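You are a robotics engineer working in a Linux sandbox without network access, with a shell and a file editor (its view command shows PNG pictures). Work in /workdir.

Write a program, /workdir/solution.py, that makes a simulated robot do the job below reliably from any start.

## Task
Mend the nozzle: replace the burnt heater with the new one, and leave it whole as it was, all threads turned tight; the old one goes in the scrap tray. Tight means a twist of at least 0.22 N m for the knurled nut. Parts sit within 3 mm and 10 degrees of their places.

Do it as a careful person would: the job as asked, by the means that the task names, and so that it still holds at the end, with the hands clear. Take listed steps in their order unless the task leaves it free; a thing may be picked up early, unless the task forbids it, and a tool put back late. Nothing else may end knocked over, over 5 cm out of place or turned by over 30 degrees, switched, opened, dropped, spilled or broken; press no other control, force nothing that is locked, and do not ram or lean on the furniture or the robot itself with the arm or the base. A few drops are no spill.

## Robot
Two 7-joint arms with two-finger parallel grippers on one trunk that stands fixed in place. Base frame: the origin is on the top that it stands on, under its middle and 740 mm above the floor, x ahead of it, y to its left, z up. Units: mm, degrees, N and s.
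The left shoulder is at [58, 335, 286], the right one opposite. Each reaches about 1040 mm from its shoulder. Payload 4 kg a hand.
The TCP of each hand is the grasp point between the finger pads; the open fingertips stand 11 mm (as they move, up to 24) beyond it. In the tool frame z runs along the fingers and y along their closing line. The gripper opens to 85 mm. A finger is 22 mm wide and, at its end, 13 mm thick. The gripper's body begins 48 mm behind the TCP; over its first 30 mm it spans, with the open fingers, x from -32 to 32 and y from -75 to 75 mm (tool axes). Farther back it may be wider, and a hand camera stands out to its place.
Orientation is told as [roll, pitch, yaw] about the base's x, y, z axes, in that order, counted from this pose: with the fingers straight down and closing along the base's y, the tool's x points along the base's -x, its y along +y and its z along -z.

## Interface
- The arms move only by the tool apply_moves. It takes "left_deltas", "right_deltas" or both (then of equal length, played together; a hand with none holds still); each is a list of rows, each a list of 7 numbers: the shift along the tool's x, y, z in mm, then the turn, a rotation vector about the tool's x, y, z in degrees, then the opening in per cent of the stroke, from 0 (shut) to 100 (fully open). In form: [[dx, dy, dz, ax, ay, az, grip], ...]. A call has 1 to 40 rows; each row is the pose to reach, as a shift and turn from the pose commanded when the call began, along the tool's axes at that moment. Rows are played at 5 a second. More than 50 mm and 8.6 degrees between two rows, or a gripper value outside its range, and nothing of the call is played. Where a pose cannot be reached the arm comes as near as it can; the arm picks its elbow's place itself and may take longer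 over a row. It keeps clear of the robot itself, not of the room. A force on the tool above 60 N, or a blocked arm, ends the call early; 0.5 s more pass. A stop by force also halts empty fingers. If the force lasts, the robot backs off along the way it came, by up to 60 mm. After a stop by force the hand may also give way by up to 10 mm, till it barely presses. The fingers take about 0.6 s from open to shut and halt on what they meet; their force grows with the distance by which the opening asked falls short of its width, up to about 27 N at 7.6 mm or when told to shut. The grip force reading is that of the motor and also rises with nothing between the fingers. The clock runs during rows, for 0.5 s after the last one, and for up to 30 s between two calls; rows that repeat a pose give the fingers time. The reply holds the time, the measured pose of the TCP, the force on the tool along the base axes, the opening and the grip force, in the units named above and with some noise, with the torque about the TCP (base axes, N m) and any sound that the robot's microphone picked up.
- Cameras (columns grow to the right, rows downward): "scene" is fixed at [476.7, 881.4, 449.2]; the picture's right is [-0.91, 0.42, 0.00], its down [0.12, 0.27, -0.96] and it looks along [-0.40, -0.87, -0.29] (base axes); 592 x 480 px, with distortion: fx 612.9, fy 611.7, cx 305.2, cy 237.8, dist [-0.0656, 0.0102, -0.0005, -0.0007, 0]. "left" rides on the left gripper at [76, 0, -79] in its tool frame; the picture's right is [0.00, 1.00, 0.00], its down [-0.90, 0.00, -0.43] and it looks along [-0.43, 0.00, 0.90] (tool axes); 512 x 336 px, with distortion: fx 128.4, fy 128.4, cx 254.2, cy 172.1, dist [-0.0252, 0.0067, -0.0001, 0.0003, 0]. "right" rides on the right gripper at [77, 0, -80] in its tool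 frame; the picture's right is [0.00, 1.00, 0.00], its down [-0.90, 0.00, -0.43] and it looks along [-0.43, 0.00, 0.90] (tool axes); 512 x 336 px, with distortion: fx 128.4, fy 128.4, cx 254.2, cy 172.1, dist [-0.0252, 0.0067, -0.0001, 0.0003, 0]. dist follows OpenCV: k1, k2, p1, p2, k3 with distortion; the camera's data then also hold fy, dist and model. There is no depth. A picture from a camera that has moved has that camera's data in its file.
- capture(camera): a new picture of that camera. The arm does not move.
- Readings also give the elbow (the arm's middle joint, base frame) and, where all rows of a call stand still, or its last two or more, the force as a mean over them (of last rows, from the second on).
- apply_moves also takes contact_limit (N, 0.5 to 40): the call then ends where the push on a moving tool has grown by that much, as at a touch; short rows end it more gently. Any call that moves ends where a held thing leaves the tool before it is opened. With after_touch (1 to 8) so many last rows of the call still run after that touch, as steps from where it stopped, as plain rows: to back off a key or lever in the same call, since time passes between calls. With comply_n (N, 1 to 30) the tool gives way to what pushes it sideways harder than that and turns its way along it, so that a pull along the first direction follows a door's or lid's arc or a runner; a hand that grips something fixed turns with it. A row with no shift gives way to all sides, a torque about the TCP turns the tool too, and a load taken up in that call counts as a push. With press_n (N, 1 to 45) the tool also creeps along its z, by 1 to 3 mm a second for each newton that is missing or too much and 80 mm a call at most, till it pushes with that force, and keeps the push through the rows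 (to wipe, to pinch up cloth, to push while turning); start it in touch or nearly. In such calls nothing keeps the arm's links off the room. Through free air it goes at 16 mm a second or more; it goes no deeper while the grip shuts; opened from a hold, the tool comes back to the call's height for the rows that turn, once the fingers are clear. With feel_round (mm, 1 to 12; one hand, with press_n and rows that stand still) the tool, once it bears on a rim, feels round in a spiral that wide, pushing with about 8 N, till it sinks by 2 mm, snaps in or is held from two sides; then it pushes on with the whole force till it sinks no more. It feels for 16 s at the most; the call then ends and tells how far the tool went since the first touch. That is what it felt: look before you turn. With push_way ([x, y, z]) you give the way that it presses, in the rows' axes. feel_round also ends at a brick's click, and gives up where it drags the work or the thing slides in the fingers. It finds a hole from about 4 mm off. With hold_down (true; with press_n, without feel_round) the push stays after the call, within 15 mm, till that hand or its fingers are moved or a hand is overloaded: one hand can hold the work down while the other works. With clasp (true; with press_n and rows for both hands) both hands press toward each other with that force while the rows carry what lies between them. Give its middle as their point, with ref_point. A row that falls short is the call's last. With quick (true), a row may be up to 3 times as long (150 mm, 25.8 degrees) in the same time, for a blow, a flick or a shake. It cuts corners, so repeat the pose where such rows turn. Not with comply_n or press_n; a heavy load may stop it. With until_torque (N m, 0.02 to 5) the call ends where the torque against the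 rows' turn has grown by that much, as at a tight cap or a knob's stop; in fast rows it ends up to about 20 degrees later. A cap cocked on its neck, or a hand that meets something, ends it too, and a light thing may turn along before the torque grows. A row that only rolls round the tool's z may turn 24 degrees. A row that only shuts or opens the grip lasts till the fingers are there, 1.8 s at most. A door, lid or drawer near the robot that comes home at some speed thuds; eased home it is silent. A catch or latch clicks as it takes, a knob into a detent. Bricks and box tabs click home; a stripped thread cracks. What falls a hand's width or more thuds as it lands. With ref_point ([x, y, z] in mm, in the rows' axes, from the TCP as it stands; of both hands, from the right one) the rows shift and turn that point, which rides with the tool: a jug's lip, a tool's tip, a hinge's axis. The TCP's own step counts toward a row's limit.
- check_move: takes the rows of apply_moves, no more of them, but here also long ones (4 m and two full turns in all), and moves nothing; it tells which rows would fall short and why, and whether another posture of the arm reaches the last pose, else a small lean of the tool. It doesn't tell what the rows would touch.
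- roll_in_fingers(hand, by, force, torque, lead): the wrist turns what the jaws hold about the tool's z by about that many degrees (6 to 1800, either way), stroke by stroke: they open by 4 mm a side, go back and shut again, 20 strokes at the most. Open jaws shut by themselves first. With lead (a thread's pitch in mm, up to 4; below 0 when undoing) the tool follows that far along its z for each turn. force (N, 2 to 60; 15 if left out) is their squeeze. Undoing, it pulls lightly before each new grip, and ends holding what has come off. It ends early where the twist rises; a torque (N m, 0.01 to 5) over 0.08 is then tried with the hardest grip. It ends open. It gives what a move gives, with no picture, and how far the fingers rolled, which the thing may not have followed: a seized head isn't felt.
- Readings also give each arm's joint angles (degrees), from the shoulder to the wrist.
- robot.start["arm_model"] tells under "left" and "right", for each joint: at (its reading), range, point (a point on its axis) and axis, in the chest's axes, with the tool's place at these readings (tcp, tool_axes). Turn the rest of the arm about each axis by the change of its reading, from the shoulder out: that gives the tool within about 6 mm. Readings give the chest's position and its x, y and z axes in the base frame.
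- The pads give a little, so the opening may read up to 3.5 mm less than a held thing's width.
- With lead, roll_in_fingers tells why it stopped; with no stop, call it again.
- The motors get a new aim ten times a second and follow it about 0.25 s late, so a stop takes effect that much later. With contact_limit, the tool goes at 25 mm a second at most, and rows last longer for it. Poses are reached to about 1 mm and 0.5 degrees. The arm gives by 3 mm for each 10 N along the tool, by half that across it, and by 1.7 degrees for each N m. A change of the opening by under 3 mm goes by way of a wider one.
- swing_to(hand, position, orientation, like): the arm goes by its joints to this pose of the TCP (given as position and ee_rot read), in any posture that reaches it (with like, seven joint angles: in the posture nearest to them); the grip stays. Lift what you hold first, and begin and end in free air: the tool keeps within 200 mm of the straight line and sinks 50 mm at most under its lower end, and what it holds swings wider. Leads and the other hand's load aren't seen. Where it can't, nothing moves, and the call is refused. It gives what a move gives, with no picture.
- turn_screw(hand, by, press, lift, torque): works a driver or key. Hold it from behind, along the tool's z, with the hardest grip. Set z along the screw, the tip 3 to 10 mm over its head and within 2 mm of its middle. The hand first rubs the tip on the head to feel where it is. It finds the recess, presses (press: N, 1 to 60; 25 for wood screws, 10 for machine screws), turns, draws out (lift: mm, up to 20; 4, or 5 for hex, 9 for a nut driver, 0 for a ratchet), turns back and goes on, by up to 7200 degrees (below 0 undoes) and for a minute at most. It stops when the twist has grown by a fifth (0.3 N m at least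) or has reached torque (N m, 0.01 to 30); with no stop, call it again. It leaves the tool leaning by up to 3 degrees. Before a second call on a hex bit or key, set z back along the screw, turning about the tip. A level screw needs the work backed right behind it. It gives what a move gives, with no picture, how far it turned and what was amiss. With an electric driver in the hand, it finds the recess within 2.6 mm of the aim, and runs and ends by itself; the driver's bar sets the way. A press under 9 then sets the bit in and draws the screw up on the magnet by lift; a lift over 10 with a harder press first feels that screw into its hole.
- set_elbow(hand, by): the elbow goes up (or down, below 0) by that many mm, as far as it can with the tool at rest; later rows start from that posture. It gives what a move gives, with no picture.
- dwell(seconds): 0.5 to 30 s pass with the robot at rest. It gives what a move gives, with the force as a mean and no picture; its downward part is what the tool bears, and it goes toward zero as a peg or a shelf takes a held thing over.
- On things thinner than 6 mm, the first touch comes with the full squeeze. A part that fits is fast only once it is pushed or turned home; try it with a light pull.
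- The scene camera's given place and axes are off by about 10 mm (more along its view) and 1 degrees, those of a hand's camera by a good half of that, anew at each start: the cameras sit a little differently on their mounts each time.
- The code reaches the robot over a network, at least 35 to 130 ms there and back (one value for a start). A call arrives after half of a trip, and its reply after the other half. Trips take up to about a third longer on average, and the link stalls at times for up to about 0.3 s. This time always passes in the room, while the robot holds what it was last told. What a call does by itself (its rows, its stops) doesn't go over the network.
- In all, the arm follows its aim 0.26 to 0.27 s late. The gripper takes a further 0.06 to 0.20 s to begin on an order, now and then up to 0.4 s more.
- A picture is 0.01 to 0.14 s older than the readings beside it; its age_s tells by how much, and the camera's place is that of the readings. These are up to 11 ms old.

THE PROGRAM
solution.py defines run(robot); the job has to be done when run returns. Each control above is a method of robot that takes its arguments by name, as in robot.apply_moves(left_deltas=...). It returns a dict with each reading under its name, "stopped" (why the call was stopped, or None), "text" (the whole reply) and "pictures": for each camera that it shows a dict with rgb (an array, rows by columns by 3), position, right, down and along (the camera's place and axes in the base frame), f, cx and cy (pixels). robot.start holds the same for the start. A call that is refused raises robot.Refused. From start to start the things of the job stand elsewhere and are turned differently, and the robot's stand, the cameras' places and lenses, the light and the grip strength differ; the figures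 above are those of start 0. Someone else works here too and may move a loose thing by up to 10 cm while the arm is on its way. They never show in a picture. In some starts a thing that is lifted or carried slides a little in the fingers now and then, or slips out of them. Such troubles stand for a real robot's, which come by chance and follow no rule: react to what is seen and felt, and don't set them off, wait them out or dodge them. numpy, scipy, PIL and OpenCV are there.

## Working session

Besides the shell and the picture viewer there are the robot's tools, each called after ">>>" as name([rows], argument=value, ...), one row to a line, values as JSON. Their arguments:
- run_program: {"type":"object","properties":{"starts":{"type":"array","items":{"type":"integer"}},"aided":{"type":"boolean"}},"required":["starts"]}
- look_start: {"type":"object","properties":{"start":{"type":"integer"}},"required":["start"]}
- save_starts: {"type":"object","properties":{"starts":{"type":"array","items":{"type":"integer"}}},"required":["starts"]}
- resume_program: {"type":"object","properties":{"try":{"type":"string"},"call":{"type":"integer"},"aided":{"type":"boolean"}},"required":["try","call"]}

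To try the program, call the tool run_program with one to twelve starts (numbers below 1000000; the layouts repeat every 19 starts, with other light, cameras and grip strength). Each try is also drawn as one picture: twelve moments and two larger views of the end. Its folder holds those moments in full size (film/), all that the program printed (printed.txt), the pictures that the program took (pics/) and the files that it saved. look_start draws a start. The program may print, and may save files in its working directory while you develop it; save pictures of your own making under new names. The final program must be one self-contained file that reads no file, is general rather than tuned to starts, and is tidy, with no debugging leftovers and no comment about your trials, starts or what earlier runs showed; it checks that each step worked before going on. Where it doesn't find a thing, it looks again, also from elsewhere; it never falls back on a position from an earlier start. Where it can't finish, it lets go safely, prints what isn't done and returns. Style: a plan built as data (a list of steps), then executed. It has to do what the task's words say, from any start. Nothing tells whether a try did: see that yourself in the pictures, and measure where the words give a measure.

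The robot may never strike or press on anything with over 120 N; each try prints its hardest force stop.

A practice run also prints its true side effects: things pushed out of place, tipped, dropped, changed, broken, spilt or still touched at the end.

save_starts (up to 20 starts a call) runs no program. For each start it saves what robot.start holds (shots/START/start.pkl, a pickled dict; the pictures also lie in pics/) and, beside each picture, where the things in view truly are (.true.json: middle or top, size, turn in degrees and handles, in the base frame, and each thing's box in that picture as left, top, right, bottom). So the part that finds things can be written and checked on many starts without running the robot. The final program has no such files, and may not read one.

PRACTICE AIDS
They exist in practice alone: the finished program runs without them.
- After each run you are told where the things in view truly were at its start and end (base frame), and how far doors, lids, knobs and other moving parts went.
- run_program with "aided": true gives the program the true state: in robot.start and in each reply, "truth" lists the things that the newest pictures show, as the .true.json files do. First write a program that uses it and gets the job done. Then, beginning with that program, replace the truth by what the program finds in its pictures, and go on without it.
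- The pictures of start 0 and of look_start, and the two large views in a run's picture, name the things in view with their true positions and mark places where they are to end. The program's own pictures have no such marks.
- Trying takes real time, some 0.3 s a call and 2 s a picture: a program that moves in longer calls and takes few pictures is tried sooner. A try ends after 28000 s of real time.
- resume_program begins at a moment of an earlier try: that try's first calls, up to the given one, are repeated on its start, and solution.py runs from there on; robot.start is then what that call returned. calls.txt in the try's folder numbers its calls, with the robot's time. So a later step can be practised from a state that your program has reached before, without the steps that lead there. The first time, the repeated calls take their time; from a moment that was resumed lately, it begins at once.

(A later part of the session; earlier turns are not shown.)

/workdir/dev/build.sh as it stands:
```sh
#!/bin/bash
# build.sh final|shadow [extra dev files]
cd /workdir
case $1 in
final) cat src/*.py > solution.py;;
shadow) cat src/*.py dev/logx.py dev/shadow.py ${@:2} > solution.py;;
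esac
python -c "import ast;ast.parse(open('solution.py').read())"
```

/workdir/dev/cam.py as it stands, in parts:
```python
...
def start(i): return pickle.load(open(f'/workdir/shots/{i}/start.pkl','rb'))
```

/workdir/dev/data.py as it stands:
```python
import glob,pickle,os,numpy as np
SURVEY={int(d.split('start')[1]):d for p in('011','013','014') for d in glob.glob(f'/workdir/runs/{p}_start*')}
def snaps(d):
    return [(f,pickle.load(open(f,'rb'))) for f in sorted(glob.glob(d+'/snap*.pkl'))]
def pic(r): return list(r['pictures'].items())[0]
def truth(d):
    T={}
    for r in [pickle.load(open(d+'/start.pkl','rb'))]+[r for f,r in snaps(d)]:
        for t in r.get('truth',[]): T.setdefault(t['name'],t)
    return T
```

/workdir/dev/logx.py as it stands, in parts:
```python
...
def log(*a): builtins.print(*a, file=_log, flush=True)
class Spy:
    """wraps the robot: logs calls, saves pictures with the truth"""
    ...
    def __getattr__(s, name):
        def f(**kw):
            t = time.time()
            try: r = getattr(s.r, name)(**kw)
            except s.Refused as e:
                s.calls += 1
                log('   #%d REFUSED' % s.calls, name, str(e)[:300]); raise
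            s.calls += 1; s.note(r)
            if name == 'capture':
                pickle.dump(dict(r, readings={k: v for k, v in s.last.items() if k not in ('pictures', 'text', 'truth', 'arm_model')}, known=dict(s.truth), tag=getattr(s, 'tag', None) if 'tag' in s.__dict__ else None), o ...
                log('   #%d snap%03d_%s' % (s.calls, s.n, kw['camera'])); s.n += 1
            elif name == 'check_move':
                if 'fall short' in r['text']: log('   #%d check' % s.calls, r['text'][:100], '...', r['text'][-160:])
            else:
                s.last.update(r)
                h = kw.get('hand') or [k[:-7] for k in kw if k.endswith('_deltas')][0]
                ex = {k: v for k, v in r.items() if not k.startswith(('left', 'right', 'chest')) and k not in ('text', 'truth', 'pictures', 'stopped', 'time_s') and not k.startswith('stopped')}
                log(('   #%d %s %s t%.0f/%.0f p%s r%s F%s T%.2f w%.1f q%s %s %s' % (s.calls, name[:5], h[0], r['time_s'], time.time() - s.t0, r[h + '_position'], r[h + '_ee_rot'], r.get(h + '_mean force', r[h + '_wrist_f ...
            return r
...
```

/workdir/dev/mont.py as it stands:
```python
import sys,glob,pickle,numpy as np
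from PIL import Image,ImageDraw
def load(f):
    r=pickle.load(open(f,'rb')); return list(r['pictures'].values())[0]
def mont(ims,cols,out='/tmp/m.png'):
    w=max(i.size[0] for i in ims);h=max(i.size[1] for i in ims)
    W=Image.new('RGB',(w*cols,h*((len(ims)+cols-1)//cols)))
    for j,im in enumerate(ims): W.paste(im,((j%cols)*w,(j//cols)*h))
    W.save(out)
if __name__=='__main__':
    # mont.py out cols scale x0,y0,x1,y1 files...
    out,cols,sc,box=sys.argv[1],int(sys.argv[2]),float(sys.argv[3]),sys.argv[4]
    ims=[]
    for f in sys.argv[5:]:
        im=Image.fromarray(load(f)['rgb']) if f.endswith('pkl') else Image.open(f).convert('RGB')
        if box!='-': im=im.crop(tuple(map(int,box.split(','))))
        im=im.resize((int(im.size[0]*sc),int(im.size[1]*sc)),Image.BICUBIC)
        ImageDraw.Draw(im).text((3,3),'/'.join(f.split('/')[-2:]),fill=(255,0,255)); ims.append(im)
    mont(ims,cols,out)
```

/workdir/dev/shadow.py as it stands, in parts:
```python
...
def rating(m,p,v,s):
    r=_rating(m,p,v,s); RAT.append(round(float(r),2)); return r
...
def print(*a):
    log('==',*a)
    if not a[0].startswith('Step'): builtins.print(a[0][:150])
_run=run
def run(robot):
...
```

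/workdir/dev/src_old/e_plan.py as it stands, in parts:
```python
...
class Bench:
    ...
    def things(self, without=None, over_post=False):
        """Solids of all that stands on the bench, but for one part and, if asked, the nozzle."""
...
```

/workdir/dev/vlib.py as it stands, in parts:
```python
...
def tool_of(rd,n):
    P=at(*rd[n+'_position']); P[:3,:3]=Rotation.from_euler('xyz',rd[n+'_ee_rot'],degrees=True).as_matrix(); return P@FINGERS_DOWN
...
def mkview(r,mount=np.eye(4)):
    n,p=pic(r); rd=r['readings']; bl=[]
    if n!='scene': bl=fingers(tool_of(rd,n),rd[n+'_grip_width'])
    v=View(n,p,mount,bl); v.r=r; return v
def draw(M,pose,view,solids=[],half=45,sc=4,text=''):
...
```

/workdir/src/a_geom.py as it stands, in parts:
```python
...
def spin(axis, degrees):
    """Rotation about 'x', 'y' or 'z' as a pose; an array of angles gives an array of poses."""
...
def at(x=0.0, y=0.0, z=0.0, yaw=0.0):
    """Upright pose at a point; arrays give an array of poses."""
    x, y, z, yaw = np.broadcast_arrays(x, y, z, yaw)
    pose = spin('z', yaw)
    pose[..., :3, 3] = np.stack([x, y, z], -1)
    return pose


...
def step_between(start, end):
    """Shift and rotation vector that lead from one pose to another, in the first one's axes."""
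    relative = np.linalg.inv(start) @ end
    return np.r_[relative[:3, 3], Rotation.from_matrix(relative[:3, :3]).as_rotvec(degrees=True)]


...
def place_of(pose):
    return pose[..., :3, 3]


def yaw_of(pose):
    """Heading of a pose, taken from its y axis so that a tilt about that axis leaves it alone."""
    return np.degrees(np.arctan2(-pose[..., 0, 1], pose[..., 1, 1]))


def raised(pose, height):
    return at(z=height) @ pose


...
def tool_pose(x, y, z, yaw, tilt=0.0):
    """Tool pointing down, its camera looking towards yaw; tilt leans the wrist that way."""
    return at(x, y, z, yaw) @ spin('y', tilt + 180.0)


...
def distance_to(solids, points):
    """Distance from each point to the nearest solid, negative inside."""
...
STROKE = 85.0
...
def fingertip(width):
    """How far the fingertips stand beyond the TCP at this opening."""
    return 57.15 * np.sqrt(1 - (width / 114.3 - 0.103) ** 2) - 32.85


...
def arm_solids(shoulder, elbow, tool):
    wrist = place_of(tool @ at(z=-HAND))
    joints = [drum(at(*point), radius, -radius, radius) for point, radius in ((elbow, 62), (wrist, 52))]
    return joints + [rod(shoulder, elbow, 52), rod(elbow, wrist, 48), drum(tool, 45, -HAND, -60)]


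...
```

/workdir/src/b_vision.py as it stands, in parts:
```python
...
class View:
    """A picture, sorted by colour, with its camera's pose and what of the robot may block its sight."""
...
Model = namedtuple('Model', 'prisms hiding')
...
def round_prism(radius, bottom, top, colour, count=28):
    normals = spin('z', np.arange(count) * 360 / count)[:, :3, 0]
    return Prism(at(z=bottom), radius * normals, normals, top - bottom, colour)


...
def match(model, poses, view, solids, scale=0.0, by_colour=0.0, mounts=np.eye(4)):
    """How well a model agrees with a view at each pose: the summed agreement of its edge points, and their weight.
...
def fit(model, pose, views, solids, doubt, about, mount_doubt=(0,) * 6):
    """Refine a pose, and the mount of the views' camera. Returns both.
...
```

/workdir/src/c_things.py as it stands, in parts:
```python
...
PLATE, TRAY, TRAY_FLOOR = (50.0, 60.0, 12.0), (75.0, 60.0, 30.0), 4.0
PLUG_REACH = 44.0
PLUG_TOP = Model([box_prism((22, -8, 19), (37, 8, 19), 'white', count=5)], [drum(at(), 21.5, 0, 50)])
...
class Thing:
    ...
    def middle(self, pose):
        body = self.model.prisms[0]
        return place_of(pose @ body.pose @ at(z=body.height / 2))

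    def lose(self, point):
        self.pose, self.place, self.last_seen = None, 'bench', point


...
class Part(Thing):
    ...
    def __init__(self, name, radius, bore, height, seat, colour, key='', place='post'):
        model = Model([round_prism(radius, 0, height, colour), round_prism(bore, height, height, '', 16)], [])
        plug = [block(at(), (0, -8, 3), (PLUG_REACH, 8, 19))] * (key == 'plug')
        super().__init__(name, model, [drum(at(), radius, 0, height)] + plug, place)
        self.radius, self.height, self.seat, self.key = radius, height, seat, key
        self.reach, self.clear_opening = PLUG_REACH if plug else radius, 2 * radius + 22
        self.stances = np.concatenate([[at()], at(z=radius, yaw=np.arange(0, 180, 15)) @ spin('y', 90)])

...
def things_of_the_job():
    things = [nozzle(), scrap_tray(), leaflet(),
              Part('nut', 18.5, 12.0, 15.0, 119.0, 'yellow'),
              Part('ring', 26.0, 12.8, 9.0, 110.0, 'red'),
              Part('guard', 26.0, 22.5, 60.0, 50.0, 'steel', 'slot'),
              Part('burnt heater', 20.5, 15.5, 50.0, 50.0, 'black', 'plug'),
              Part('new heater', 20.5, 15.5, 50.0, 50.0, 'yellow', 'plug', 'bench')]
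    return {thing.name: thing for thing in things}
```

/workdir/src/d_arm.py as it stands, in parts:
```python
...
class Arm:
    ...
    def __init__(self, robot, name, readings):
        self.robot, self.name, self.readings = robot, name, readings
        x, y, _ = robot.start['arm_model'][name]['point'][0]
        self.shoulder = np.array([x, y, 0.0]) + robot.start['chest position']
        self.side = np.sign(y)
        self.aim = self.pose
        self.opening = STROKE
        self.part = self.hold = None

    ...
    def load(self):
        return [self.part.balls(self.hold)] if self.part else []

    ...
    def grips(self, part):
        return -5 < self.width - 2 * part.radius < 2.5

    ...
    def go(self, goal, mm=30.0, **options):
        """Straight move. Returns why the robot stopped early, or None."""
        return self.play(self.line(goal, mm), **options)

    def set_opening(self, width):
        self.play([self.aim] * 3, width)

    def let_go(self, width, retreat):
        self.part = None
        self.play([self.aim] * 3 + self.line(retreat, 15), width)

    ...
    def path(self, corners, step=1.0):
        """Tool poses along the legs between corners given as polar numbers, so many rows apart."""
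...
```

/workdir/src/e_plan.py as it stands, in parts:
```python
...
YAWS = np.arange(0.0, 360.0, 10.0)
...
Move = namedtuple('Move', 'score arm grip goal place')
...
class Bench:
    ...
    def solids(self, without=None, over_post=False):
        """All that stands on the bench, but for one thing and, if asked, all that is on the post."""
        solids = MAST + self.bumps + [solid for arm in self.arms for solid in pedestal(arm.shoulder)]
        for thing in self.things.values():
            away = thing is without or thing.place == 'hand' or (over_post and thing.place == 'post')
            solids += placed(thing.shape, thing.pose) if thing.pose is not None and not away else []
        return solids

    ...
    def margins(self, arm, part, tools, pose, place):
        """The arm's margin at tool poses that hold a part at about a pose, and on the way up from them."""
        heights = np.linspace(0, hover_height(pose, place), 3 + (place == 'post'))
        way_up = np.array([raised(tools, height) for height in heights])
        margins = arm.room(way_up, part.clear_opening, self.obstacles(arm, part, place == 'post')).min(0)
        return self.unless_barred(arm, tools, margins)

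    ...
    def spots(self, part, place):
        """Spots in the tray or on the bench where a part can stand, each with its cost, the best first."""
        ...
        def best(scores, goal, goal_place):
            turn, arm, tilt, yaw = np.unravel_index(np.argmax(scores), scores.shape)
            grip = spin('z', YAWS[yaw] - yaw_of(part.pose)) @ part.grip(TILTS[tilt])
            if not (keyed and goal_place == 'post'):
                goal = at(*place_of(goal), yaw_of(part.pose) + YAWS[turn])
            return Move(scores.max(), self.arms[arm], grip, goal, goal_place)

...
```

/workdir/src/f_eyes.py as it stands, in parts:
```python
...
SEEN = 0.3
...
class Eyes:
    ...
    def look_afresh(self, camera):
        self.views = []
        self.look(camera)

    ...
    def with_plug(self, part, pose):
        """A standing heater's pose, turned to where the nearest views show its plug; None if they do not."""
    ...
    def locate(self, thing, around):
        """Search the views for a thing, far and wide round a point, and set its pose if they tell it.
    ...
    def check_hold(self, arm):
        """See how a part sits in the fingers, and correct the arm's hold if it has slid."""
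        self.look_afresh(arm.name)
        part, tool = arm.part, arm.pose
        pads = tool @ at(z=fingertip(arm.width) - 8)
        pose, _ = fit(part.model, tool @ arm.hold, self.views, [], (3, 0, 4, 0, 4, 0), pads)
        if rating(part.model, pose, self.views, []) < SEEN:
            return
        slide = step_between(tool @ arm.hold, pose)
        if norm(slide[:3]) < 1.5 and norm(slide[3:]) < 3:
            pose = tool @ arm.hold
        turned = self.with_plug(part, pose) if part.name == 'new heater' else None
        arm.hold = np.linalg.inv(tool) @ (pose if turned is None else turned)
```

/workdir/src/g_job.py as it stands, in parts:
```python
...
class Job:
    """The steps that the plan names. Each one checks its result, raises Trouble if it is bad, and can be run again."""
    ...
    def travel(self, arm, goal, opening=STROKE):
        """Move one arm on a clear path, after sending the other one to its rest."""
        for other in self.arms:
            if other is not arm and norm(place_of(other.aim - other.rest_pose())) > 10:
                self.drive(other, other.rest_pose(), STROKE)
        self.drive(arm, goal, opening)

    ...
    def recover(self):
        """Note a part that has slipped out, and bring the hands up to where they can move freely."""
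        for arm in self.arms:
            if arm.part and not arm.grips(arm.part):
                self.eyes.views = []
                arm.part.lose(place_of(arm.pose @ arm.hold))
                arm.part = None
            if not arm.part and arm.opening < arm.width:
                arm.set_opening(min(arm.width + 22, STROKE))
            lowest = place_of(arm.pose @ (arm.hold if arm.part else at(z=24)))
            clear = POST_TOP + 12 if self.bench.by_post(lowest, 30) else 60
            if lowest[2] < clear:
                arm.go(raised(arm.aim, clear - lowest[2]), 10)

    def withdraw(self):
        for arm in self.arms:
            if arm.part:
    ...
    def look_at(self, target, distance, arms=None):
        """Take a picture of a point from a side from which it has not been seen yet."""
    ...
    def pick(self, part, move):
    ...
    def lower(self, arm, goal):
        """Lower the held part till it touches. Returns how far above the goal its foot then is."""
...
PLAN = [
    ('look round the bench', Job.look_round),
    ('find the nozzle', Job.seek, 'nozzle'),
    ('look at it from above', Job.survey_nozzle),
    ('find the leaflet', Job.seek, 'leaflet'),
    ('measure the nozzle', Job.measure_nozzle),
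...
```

```bash
cd /workdir; grep -v '^   #' runs/019_start1/log.txt | cut -c1-200 | head -70; grep '^   #' runs/019_start1/log.txt | tail -4 | cut -c1-250
```

```text
== Step 1: look round the bench.
== Step 2: find the nozzle.
locate nozzle at [ 170.1 -146.     0. ] err [0.1 4.  0. ] yaw -178.8 tilt 0.0/0 post glimpse=[ 170.1 -146.     6. ] [0.48, 0.19] 3.3s
== Step 3: look at it from above.
== Step 4: find the leaflet.
locate leaflet at [317.3 -60.9   0. ] err [2.8 2.5 0. ] yaw -0.8 tilt 0.0/0 bench glimpse=[ 346.8 -188.4   63.1] [0.33, 0.15] 2.8s
== Step 5: measure the nozzle.
choose_worker left [330. 590.] 0.0s
measure_nozzle nozzle at [ 169.8 -149.2    0. ] err [-0.2  0.8  0. ] yaw 0.2 tilt 0.0/0 mount [-1.3  1.4  4.1  0.   0.4 -0. ] [0.66] 4.6s
choose_worker left [330. 590.] 0.0s
== Step 6: find the scrap tray.
locate scrap tray at [150.  132.5   0. ] err [-0.   2.5  0. ] yaw 179.5 tilt 0.0/0 bench glimpse=[150.  132.5  15. ] [0.57, 0.16] 2.6s
== Step 7: find the new heater.
with_plug none 0.5s
locate new heater pose=None truth={'name': 'heater', 'centre': [197.0, -363.0, 25.0], 'size': [41.0, 64.0, 50.0], 'yaw': -19.0, 'tilt': 0, 'foot_top_z': [0.0, 50.0]} bench glimpse=[ 200.6 -349.3   25.
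with_plug none 0.4s
locate new heater pose=None truth={'name': 'heater', 'centre': [197.0, -363.0, 25.0], 'size': [41.0, 64.0, 50.0], 'yaw': -19.0, 'tilt': 0, 'foot_top_z': [0.0, 50.0]} bench glimpse=[ 200.7 -349.9   25.
with_plug new heater at [ 200.6 -350.3    0. ] err [-0.2  1.9  0. ] yaw -0.1 tilt 0.0/0 0.5s
locate new heater at [ 200.6 -350.3    0. ] err [-0.2  1.9  0. ] yaw -0.1 tilt 0.0/0 bench glimpse=[ 200.6 -350.3   25. ] [0.51, 0.27] 5.8s
== Step 8: unscrew the nut.
stroke undone 180 False 12.7s
stroke undone 361 False 15.4s
stroke undone 541 False 15.9s
stroke undone 721 False 13.5s
stroke undone 901 False 12.8s
stroke undone 1082 False 12.5s
stroke undone 1262 False 10.4s
stroke undone 1442 False 10.7s
stroke undone 1622 False 11.2s
== Step 9: set the nut aside.
move_from_hand left bench score 124 put [ 169.9  -28.7   24.7 -130.    -0. ] 0.3s
check_hold nut at [170.6 -28.8  50.9] err [-0.4 -0.8 -2.6] yaw 4.2 tilt 2.0/0 change [-0.5 -0.1 -2.  -0.4  2.2  0. ] [0.53] 1.4s
lower nut above -1.5 5.0s
confirm True nut at [170.7 -26.7   0. ] err [ 0.7  1.3 -0.5] yaw 4.0 tilt 0.0/0 moved [1.2 2.5 0. ] [0.51] 0.1s
== Step 10: set the clamp ring aside.
next_move left bench score 24 put [  61.8 -149.5   22.4   30.    -0. ] 0.3s
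check_hold ring at [  63.3 -147.9   53.6] err [ 0.3  0.1 -1.9] yaw 0.1 tilt 0.2/0 change [-0.3 -0.2 -1.6  0.  -0.1 -0. ] [0.63] 1.1s
lower ring above -1.9 6.2s
confirm True ring at [  60.5 -150.    -0. ] err [-0.5  0.  -0.5] yaw 0.2 tilt 0.0/0 moved [-1.3 -0.4  0. ] [0.64] 0.1s
== Step 11: set the heat guard aside.
next_move left bench score 24 put [253.5 -41.   59.   10.   -0. ] 0.3s
check_hold guard at [255.1 -40.   52.3] err [ 2.1  0.  -2.7] yaw 0.4 tilt 0.6/0 change [-2.1 -0.4 -2.9 -0.1  0.6  0. ] [0.4] 1.2s
lower guard above -2.7 6.1s
confirm True guard at [250.3 -42.    0. ] err [-0.7 -0.   0. ] yaw 1.2 tilt 0.0/0 moved [-3.2 -1.1  0. ] [0.39] 0.1s
== Step 12: put the burnt heater in the scrap tray.
next_move left tray score 17 put [152.3 128.5  63.  120.  -15. ] 0.5s
check_hold burnt heater at [149.4 133.4  58.7] err [-1.1  1.4 -1.3] yaw 0.2 tilt 0.9/0 change [ 0.7 -1.2 -1.4 -0.8 -0.4 -0. ] [0.49] 1.3s
confirm True scrap tray at [150.4 130.3   0. ] err [0.4 0.3 0. ] yaw 179.8 tilt 0.0/0 moved [ 0.5 -2.3  0. ] [0.52] 0.1s
lower burnt heater above -1.1 5.5s
confirm True burnt heater at [151.2 131.9   4. ] err [ 0.7 -0.1  0. ] yaw 0.2 tilt 0.0/0 moved [ 1.2 -0.7  0. ] [0.49] 0.1s
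== Step 13: fit the new heater.
next_move left post score 22 put [ 169.8 -149.2  109.    49.3   -0. ] 0.1s
with_plug new heater at [ 200.8 -351.9    0. ] err [0.1 0.2 0. ] yaw 0.7 tilt 0.0/0 0.2s
confirm True new heater at [ 200.8 -351.9    0. ] err [0.1 0.2 0. ] yaw 0.7 tilt 0.0/0 moved [ 0.3 -1.7  0. ] [0.54] 0.4s
== Trouble: the new heater did not come up: stopped in row 6 (left hand): the held thing left the tool; the commanded pose is now the measured one.
Traceback (most recent call last):
  File "solution.py", line 1469, in run
    try: _run(SPY)
         ~~~~^^^^^
  File "solution.py", line 1381, in run
    if not attempt(job, robot, step, arguments, 7):
           ~~~~~~~^^^^^^^^^^^^^^^^^^^^^^^^^^^^^^^^
  File "solution.py", line 1369, in attempt
    step(job, *arguments)
    ~~~~^^^^^^^^^^^^^^^^^
  File "solution.py", line 1154, in bring
    self.seek(thing.name)
    ~~~~~~~~~^^^^^^^^^^^^
  File "solution.py", line 1115, in seek
    glimpse = self.eyes.locate(thing, around)
```

View /workdir/runs/019_start1/film.png

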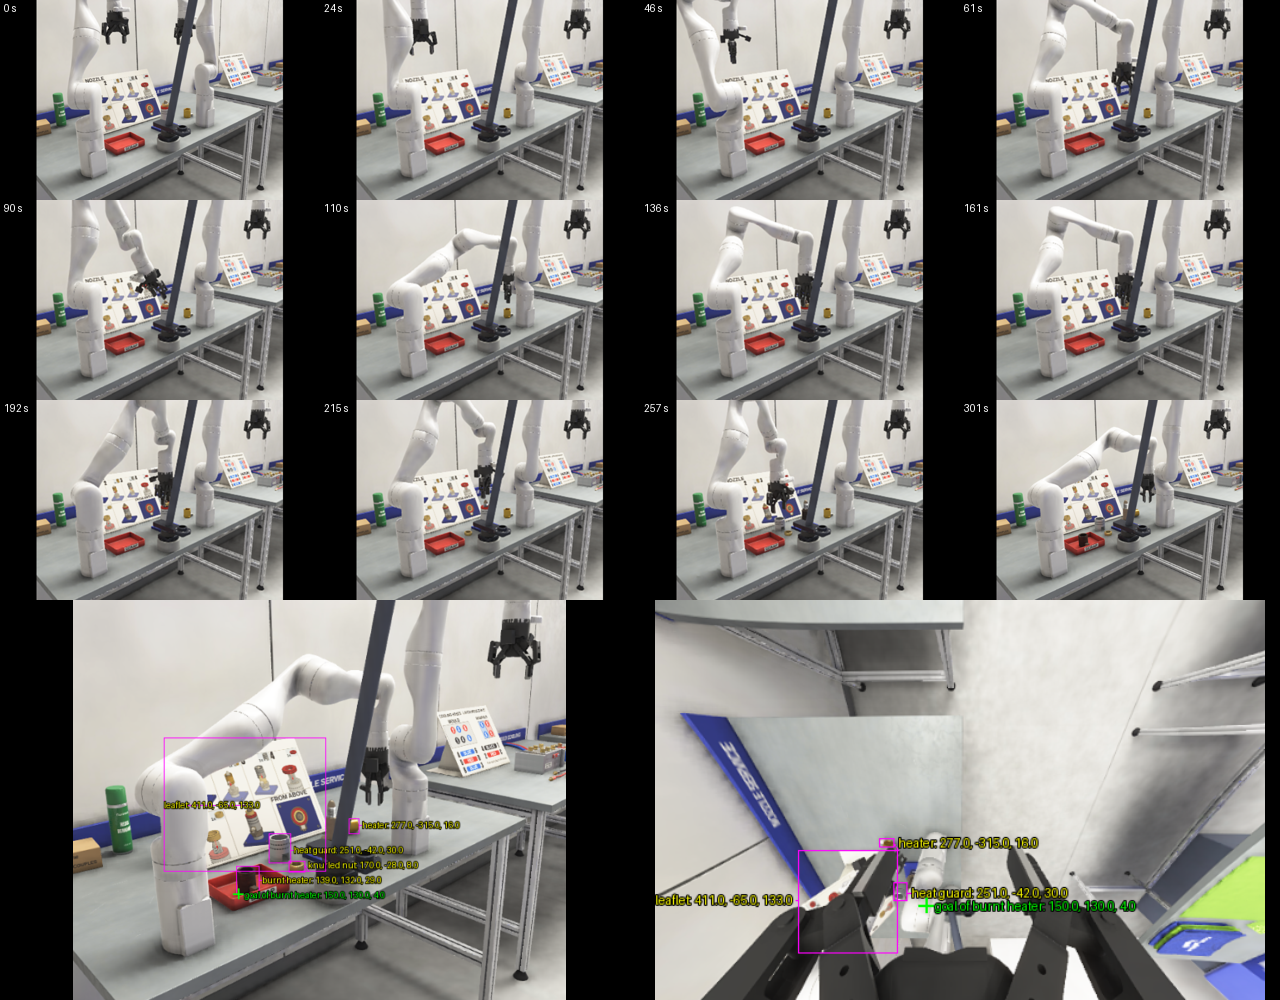

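```bash
cd /workdir; export OMP_NUM_THREADS=1
cat >> dev/vlib.py <<'E'
def tagview(r):
    n,p=pic(r); rd=r['readings']; t=r['tag']; bl=[]
    for a,y in(('left',335),('right',-335)):
        T=tool_of(rd,a); bl+=arm_solids(np.array([58,y,286.]),np.array(rd[a+'_elbow']),T)+(finger_solids if a==n else hand_solids)(T,rd[a+'_grip_width'])
    v=View(n,p,t['mounts'].get(n,np.eye(4)),bl); v.r=r; return v
TN={'nut':'knurled nut','ring':'clamp ring','guard':'heat guard','burnt heater':'burnt heater','new heater':'heater','scrap tray':'scrap tray','leaflet':'leaflet','nozzle':'knurled nut'}
def tpose(t,th): return at(*t['centre'],t['yaw']-90)@at(-11.5*(th.key=='plug'),0,-th.height/2)
E
cat > /tmp/h.py <<'E'
exec(open('/workdir/dev/vlib.py').read())
TH=things_of_the_job(); ims=[]
for d in sys.argv[1:]:
  for f,r in snaps(d):
    t=r['tag']
    if 'check_hold' not in t['why']: continue
    (a,(n,H)),=t['hold'].items(); v=tagview(r); p=TH[n]; tool=tool_of(r['readings'],a); P=tool@H; pads=tool@at(z=fingertip(2*p.radius)-8)
    o=f'{n:13s}true-dead {place_of(np.linalg.inv(tool)@tpose(r["known"][TN[n]],p)-H)[[0,2]]}'
    for s in(0,.3,.6):
        M=Model([round_prism(p.radius-s,s,p.height-s,p.model.prisms[0].colour),p.model.prisms[1]],[])
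        F,_=fit(M,P,[v],[],(3,0,4,0,4,0),pads); dd=step_between(pads,F@np.linalg.inv(P)@pads); o+=f' | {dd[[0,2,4]]}'
    print(o); ims.append(draw(p.model,P,v,[],42,5))
mont(ims[:12],4)
E
python /tmp/h.py runs/019_start1
```

```text
nut          true-dead [ 0.33 -0.59] | [-0.17  2.03 -2.13] | [ 0.9   0.76 -1.9 ] | [ 2.08 -0.98 -1.92]
ring         true-dead [ 0.05 -0.3 ] | [-0.33  1.65  0.08] | [0.58 0.4  0.16] | [ 1.26 -0.34 -1.19]
guard        true-dead [-0.11  0.2 ] | [-1.65  2.89 -0.57] | [-1.74  3.89  0.37] | [-1.38  3.33  0.13]
burnt heater true-dead [0.33 0.02] | [-0.32  1.52 -0.88] | [ 0.21  0.76 -0.87] | [ 1.   -0.42 -0.83]
```

View /tmp/m.png

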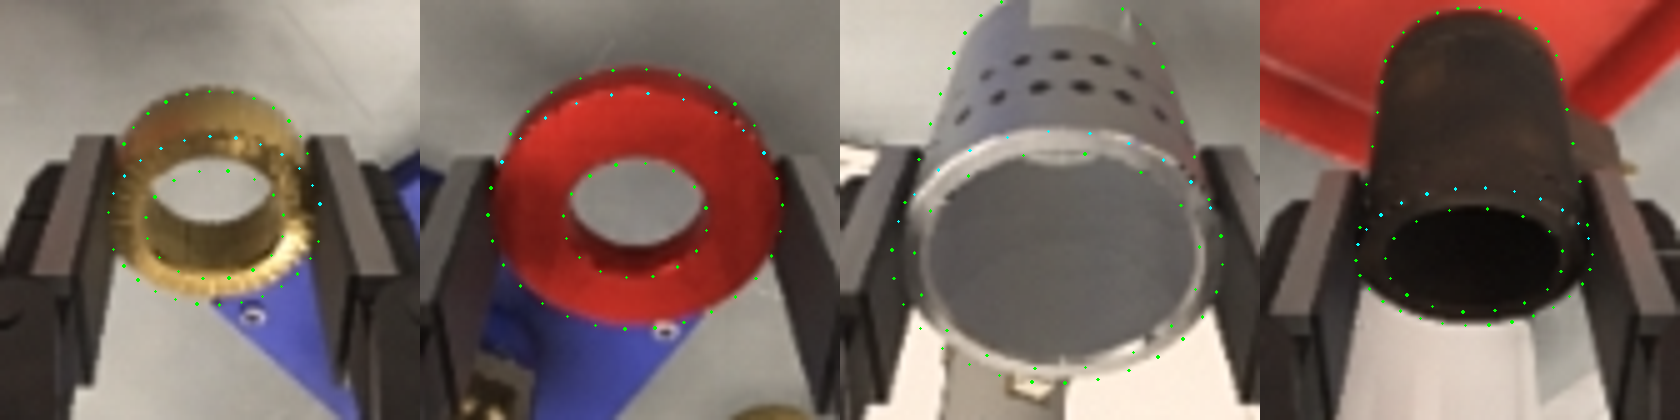

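```bash
cd /workdir; export OMP_NUM_THREADS=1; cat > /tmp/h.py <<'E'
exec(open('/workdir/dev/vlib.py').read())
TH=things_of_the_job(); C=[]
for f,r in snaps('runs/019_start1'):
    t=r['tag']
    if 'check_hold' in t['why']:
        (a,(n,H)),=t['hold'].items(); v=tagview(r); C.append((n,tool_of(r['readings'],a)@H,v)); m=t['mounts']['left']
for f,r in snaps('runs/016_start1'):
    t=r['tag'] or {}
    if t.get('why')=='hold' and t['part']!='nut':
        v=mkview(r,m); P=tool_of(r['readings'],'left')@t['hold']; C.append((t['part'],P,v))
for n,P,v in C:
    p=TH[n]; o=f'{n:13s}'
    def peak(f,vals):
        s=np.array([match(Model([f(x)],[]),P[None],v,[])[0,0] for x in vals]); s=np.convolve(s,[.25,.5,.25],'same'); return f'{vals[np.argmax(s)]:.2f}'
    b=p.model.prisms[1].rim[0,0]
    print(o,p.radius,'body',peak(lambda x:round_prism(x,0,p.height,'',60),p.radius+np.arange(-2,1.1,.15)),'top',peak(lambda x:round_prism(x,p.height,p.height,'',60),p.radius+np.arange(-2.4,1.1,.15)),'bore',b,peak(lambda x:round_prism(x,p.height,p.height,'',60),b+np.arange(-2,1.6,.15)))
E
python /tmp/h.py
```

```text
nut           18.5 body 18.15 top 16.25 bore 12.0 12.40
ring          26.0 body 25.80 top 25.85 bore 12.8 13.05
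guard         26.0 body 25.50 top 25.85 bore 22.5 21.70
burnt heater  20.5 body 19.70 top 19.45 bore 15.5 16.35
ring          26.0 body 25.35 top 25.25 bore 12.8 12.15
guard         26.0 body 25.50 top 25.25 bore 22.5 21.85
burnt heater  20.5 body 19.85 top 19.45 bore 15.5 16.80
new heater    20.5 body 20.30 top 20.50 bore 15.5 15.15
guard         26.0 body 25.50 top 25.70 bore 22.5 21.70
```

```bash
cd /workdir; export OMP_NUM_THREADS=1; python - <<'E'
s=open('/workdir/src/c_things.py').read()
s=s.replace("""        model = Model([round_prism(radius, 0, height, colour), round_prism(bore, height, height, '', 16)], [])
""","""        body = round_prism(radius - ROUNDING, 0, height, colour)
        model = Model([body, round_prism(bore, height, height, '', 16)], [])
""").replace("PLUG_REACH = 44.0","PLUG_REACH, ROUNDING = 44.0, 0.4").replace("'nut', 18.5, 12.0","'nut', 18.5, 12.2").replace("26.0, 12.8,","26.0, 12.6,").replace("26.0, 22.5,","26.0, 21.8,")
open('/workdir/src/c_things.py','w').write(s)
s=open('/workdir/src/f_eyes.py').read()
a=s.index("        pose, _ = fit(part.model, tool @ arm.hold")
s=s[:a]+'''        expected = tool @ arm.hold
        pose, _ = fit(part.model, expected, self.views, [], (3, 0, 4, 0, 4, 0), pads)
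        if rating(part.model, pose, self.views, []) < max(1.2 * rating(part.model, expected, self.views, []), SEEN):
            pose = expected
        turned = self.with_plug(part, pose) if part.name == 'new heater' and not part.fallen else None
        arm.hold = np.linalg.inv(tool) @ (pose if turned is None else turned)
'''
open('/workdir/src/f_eyes.py','w').write(s)
s=open('/workdir/src/g_job.py').read()
s=s.replace('''            if arm.part and not arm.grips(arm.part):
                self.eyes.views = []
                arm.part.lose(place_of(arm.pose @ arm.hold))
                arm.part = None
            if not arm.part and arm.opening < arm.width:
                arm.set_opening(min(arm.width + 22, STROKE))
''','''            slipped = arm.part and not arm.grips(arm.part)
            if slipped:
                arm.part.lose(place_of(arm.pose @ arm.hold))
                arm.part = None
            if not arm.part and arm.opening < arm.width + 1 < STROKE:
                arm.set_opening(max(arm.width, 52) + 20)
''').replace('''                arm.go(raised(arm.aim, clear - lowest[2]), 10)
''','''                arm.go(raised(arm.aim, clear - lowest[2]), 10)
            if slipped:
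                self.eyes.look_afresh(arm.name)
''').replace("arm.opening < arm.width + 1 < STROKE","not arm.opening").replace("        self.opening = STROKE","XX")
open('/workdir/src/g_job.py','w').write(s)
s=open('/workdir/dev/logx.py').read()
s=s.replace("            t = time.time()\n","            t = time.time()\n            if 'onstate' in s.__dict__: s.onstate()\n")
open('/workdir/dev/logx.py','w').write(s)
s=open('/workdir/dev/shadow.py').read()
a=s.index("_run=run")
s=s[:a]+'''RESUME=None; STEP=[0]; STATES=open('states.pkl','wb')
def getstate(J):
    B=J.bench
    return dict(call=SPY.calls,step=STEP[0],things={n:(p.place,p.pose,p.last_seen) for n,p in B.things.items()},mounts=J.eyes.mounts,worker=B.worker and B.worker.name,yaws=B.work_yaws,nut=(J.threaded,J.undone),arms={a.name:(a.aim,a.opening,a.part and a.part.name,a.hold) for a in J.arms})
def setstate(J,S):
    B=J.bench
    for n,v in S['things'].items(): p=B.things[n]; p.place,p.pose,p.last_seen=v
    J.eyes.mounts=S['mounts']; B.work_yaws=S['yaws']; J.threaded,J.undone=S['nut']
    for a in J.arms:
        if a.name==S['worker']: B.worker=a
        if a.name in S['arms']: a.aim,a.opening,n,a.hold=S['arms'][a.name]; a.part=B.things.get(n)
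def prelude(J): pass
_init=Job.__init__
def init(J,robot):
    _init(J,robot); SPY.onstate=lambda:(pickle.dump(getstate(J),STATES),STATES.flush())
    if RESUME: setstate(J,RESUME); SPY.calls=RESUME['call']; J.recover(); prelude(J)
Job.__init__=init
_attempt=attempt
def attempt(job,robot,step,arguments,tries):
    k=[i for i,p in enumerate(PLAN) if p[1] is step and list(p[2:])==list(arguments)][0]; STEP[0]=k
    if RESUME and k<RESUME['step']: return True
    return _attempt(job,robot,step,arguments,tries)
_run=run
def run(robot):
    global SPY
    if RESUME:
        for k,v in RESUME['start'].items(): robot.start.setdefault(k,v)
    SPY=Spy(robot)
    try: _run(SPY)
    except SystemExit: pass
    except Exception:
        import traceback; log(traceback.format_exc()); builtins.print(traceback.format_exc()[-400:])
'''
open('/workdir/dev/shadow.py','w').write(s)
E
cat > dev/mkresume.py <<'E'
# mkresume.py run_dir call  -> dev/res.py (append to the shadow build)
import sys,pickle,base64,glob,os,numpy as np
d,call=sys.argv[1],int(sys.argv[2]); S=None
if os.path.exists(d+'/states.pkl'):
    f=open(d+'/states.pkl','rb')
    try:
        while True:
            s=pickle.load(f)
            if s['call']==call: S=s
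    except EOFError: pass
else:
    t=pickle.load(open(sorted(glob.glob(d+'/snap*.pkl'))[-1],'rb'))['tag']; th=t['things']; th['new heater']=('bench',None,th['new heater'][1][:3,3])
    S=dict(call=call,step=12,things=th,mounts=t['mounts'],worker='left',yaws=np.arange(330,591,10.),nut=(False,1600),arms={})
st=pickle.load(open(d+'/start.pkl','rb')); S['start']={k:v for k,v in st.items() if k not in('pictures','text','truth')}
open('/workdir/dev/res.py','w').write("import base64\nRESUME=pickle.loads(base64.b64decode(%r))\n"%base64.b64encode(pickle.dumps(S)).decode()); print('step',S['step'])
E
cat > dev/p1.py <<'E'
def prelude(J):
    B=J.bench; a=B.worker; h=B.things['new heater']; J.eyes.look_afresh(a.name)
    for d in (330,90,90,90):
        g=J.eyes.locate(h,h.last_seen); h.pose=None; J.look_at(g if g is not None else h.last_seen,d)
    J.eyes.locate(h,h.last_seen)
    for n in ('guard','burnt heater'):
        p=B.things[n]; best=None
        grip0=tool_pose(0,0,p.height-13,0,-30)@at(z=8-fingertip(2*p.radius))
        m=B.margins(a,p,at(*place_of(p.pose),YAWS)@grip0,p.pose,'bench'); y=YAWS[np.argmax(m)]; grip=at(yaw=y-yaw_of(p.pose))@grip0
        if m.max()<1: log('no grip',n); continue
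        J.pick(p,Move(0,a,grip,None,'bench'))
        for spot,cost in B.spots(p,'bench'):
            goals=spot@at(yaw=YAWS)@at(z=p.radius)@spin('y',90)@at(z=-p.height/2)@at(yaw=yaw_of(p.pose)-y)
            m=B.margins(a,p,goals@grip,spot,'bench'); gap=distance_to(B.solids(p),place_of(spot)+(0,0,10))
            sc=min(m.max(),20)+min(gap,90)/3
            if best is None or sc>best[0]: best=(sc,goals[np.argmax(m)])
        goal=best[1]; J.travel(a,raised(goal,55)@grip); J.lower(a,raised(goal,0)); a.let_go(p.clear_opening,raised(a.aim,55)); p.lose(p.middle(goal)); J.eyes.look_afresh(a.name)
        for d in (330,90,90,90):
            g=J.eyes.locate(p,p.last_seen); p.pose=None; J.look_at(g if g is not None else p.last_seen,d)
        J.eyes.locate(p,p.last_seen)
    raise SystemExit
E
python dev/mkresume.py runs/019_start1 116; bash dev/build.sh shadow dev/res.py dev/p1.py; sed -n 114,119p runs/019_start1/calls.txt | cut -c1-150
```

```text
step 12
114 295.4 s apply_moves
115 298.0 s apply_moves
116 299.4 s apply_moves
117 300.7 s apply_moves
```

>>> resume_program(try="019_start1", call=116, aided=true)

```text
start 1: the program ran to its end; ended at 329 s after 16 calls; force stops 0; side effects: none; picture: runs/020_start1/film.png
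truly, at the start (base frame, mm): heater middle [197.0, -363.0, 25.0], turned -19.0 degrees; heat guard middle [170.0, -150.0, 80.0], turned -90.0 degrees; clamp ring middle [170.0, -150.0, 115.0], turned -90.0 degrees; knurled nut middle [170.0, -150.0, 126.0], turned -90.0 degrees; burnt heater middle [158.0, -150.0, 75.0], turned -90.0 degrees; scrap tray top [150.0, 130.0, 4.0], turned -93.0 degrees; leaflet middle [411.0, -65.0, 133.0], turned -91.0 degrees
truly, at the end (base frame, mm): heater middle [149.0, -356.0, 16.0], turned -100.0 degrees; heat guard middle [258.0, 20.0, 30.0], turned -91.0 degrees; knurled nut middle [170.0, -28.0, 8.0], turned 125.0 degrees; burnt heater middle [138.0, 132.0, 29.0], turned -90.0 degrees; scrap tray top [150.0, 130.0, 4.0], turned -93.0 degrees; leaflet middle [411.0, -65.0, 133.0], turned -91.0 degrees; scrap tray middle [150.0, 130.0, 15.0], turned -93.0 degrees; resin remover can middle [595.0, 230.0, 91.0], turned -78.0 degrees
                     ~~~~~~~^^^
  File "solution.py", line 1511, in prelude
    J.pick(p,Move(0,a,grip,None,'bench'))
    ~~~~~~^^^^^^^^^^^^^^^^^^^^^^^^^^^^^^^
  File "solution.py", line 1174, in pick
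    self.confirm(part)
    ~~~~~~~~~~~~^^^^^^
  File "solution.py", line 1145, in confirm
    raise Trouble(f'the {thing.name} is not where it was')
<run_path>.Trouble: the guard is not where it was
```

```bash
cd /workdir; export OMP_NUM_THREADS=1; grep -v '^   #.*apply' runs/020_start1/log.txt | cut -c1-330 | head -24; python dev/mont.py /tmp/m.png 3 1.2 - runs/020_start1/snap*.pkl
```

```text
   #117 snap000_left
locate new heater FALLEN mid=[ 151.4 -344.7   20.5] axis=[0.98, -0.18, 0.0] truth={'name': 'heater', 'centre': [149.0, -356.0, 16.0], 'size': [41.0, 64.0, 50.0], 'yaw': -100.0, 'tilt': 90, 'foot_top_z': [-15.0, 47.0]} bench glimpse=[ 151.4 -344.7   20.5] [0.51, 0.0] 0.4s
   #120 snap001_left
locate new heater FALLEN mid=[ 150.8 -344.7   20.5] axis=[0.98, -0.18, 0.0] truth={'name': 'heater', 'centre': [149.0, -356.0, 16.0], 'size': [41.0, 64.0, 50.0], 'yaw': -100.0, 'tilt': 90, 'foot_top_z': [-15.0, 47.0]} bench glimpse=[ 150.8 -344.7   20.5] [0.5, 0.18] 0.7s
   #123 snap002_left
locate new heater FALLEN mid=[ 150.9 -344.6   20.5] axis=[0.98, -0.18, 0.0] truth={'name': 'heater', 'centre': [149.0, -356.0, 16.0], 'size': [41.0, 64.0, 50.0], 'yaw': -100.0, 'tilt': 90, 'foot_top_z': [-15.0, 47.0]} bench glimpse=[ 150.9 -344.6   20.5] [0.56, 0.12] 1.1s
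   #126 snap003_left
locate new heater FALLEN mid=[ 150.7 -344.6   20.5] axis=[0.98, -0.18, 0.0] truth={'name': 'heater', 'centre': [149.0, -356.0, 16.0], 'size': [41.0, 64.0, 50.0], 'yaw': -100.0, 'tilt': 90, 'foot_top_z': [-15.0, 47.0]} bench glimpse=[ 150.7 -344.6   20.5] [0.57, 0.19] 1.3s
   #129 snap004_left
locate new heater FALLEN mid=[ 150.8 -344.6   20.5] axis=[0.98, -0.18, 0.0] truth={'name': 'heater', 'centre': [149.0, -356.0, 16.0], 'size': [41.0, 64.0, 50.0], 'yaw': -100.0, 'tilt': 90, 'foot_top_z': [-15.0, 47.0]} bench glimpse=[ 150.8 -344.6   20.5] [0.58, 0.2] 1.8s
   #132 snap005_left
confirm False guard at [250.3 -42.    0. ] err [ -7.7 -62.    0. ] yaw 1.2 tilt 0.0/0 moved [0. 0. 0.] [0.16] 0.1s
Traceback (most recent call last):
  File "solution.py", line 1495, in run
    try: _run(SPY)
         ~~~~^^^^^
  File "solution.py", line 1379, in run
    job = Job(robot)
  File "solution.py", line 1482, in init
    if RESUME: setstate(J,RESUME); SPY.calls=RESUME['call']; J.recover(); prelude(J)
                                                                          ~~~~~~~^^^
  File "solution.py", line 1511, in prelude
    J.pick(p,Move(0,a,grip,None,'bench'))
    ~~~~~~^^^^^^^^^^^^^^^^^^^^^^^^^^^^^^^
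```

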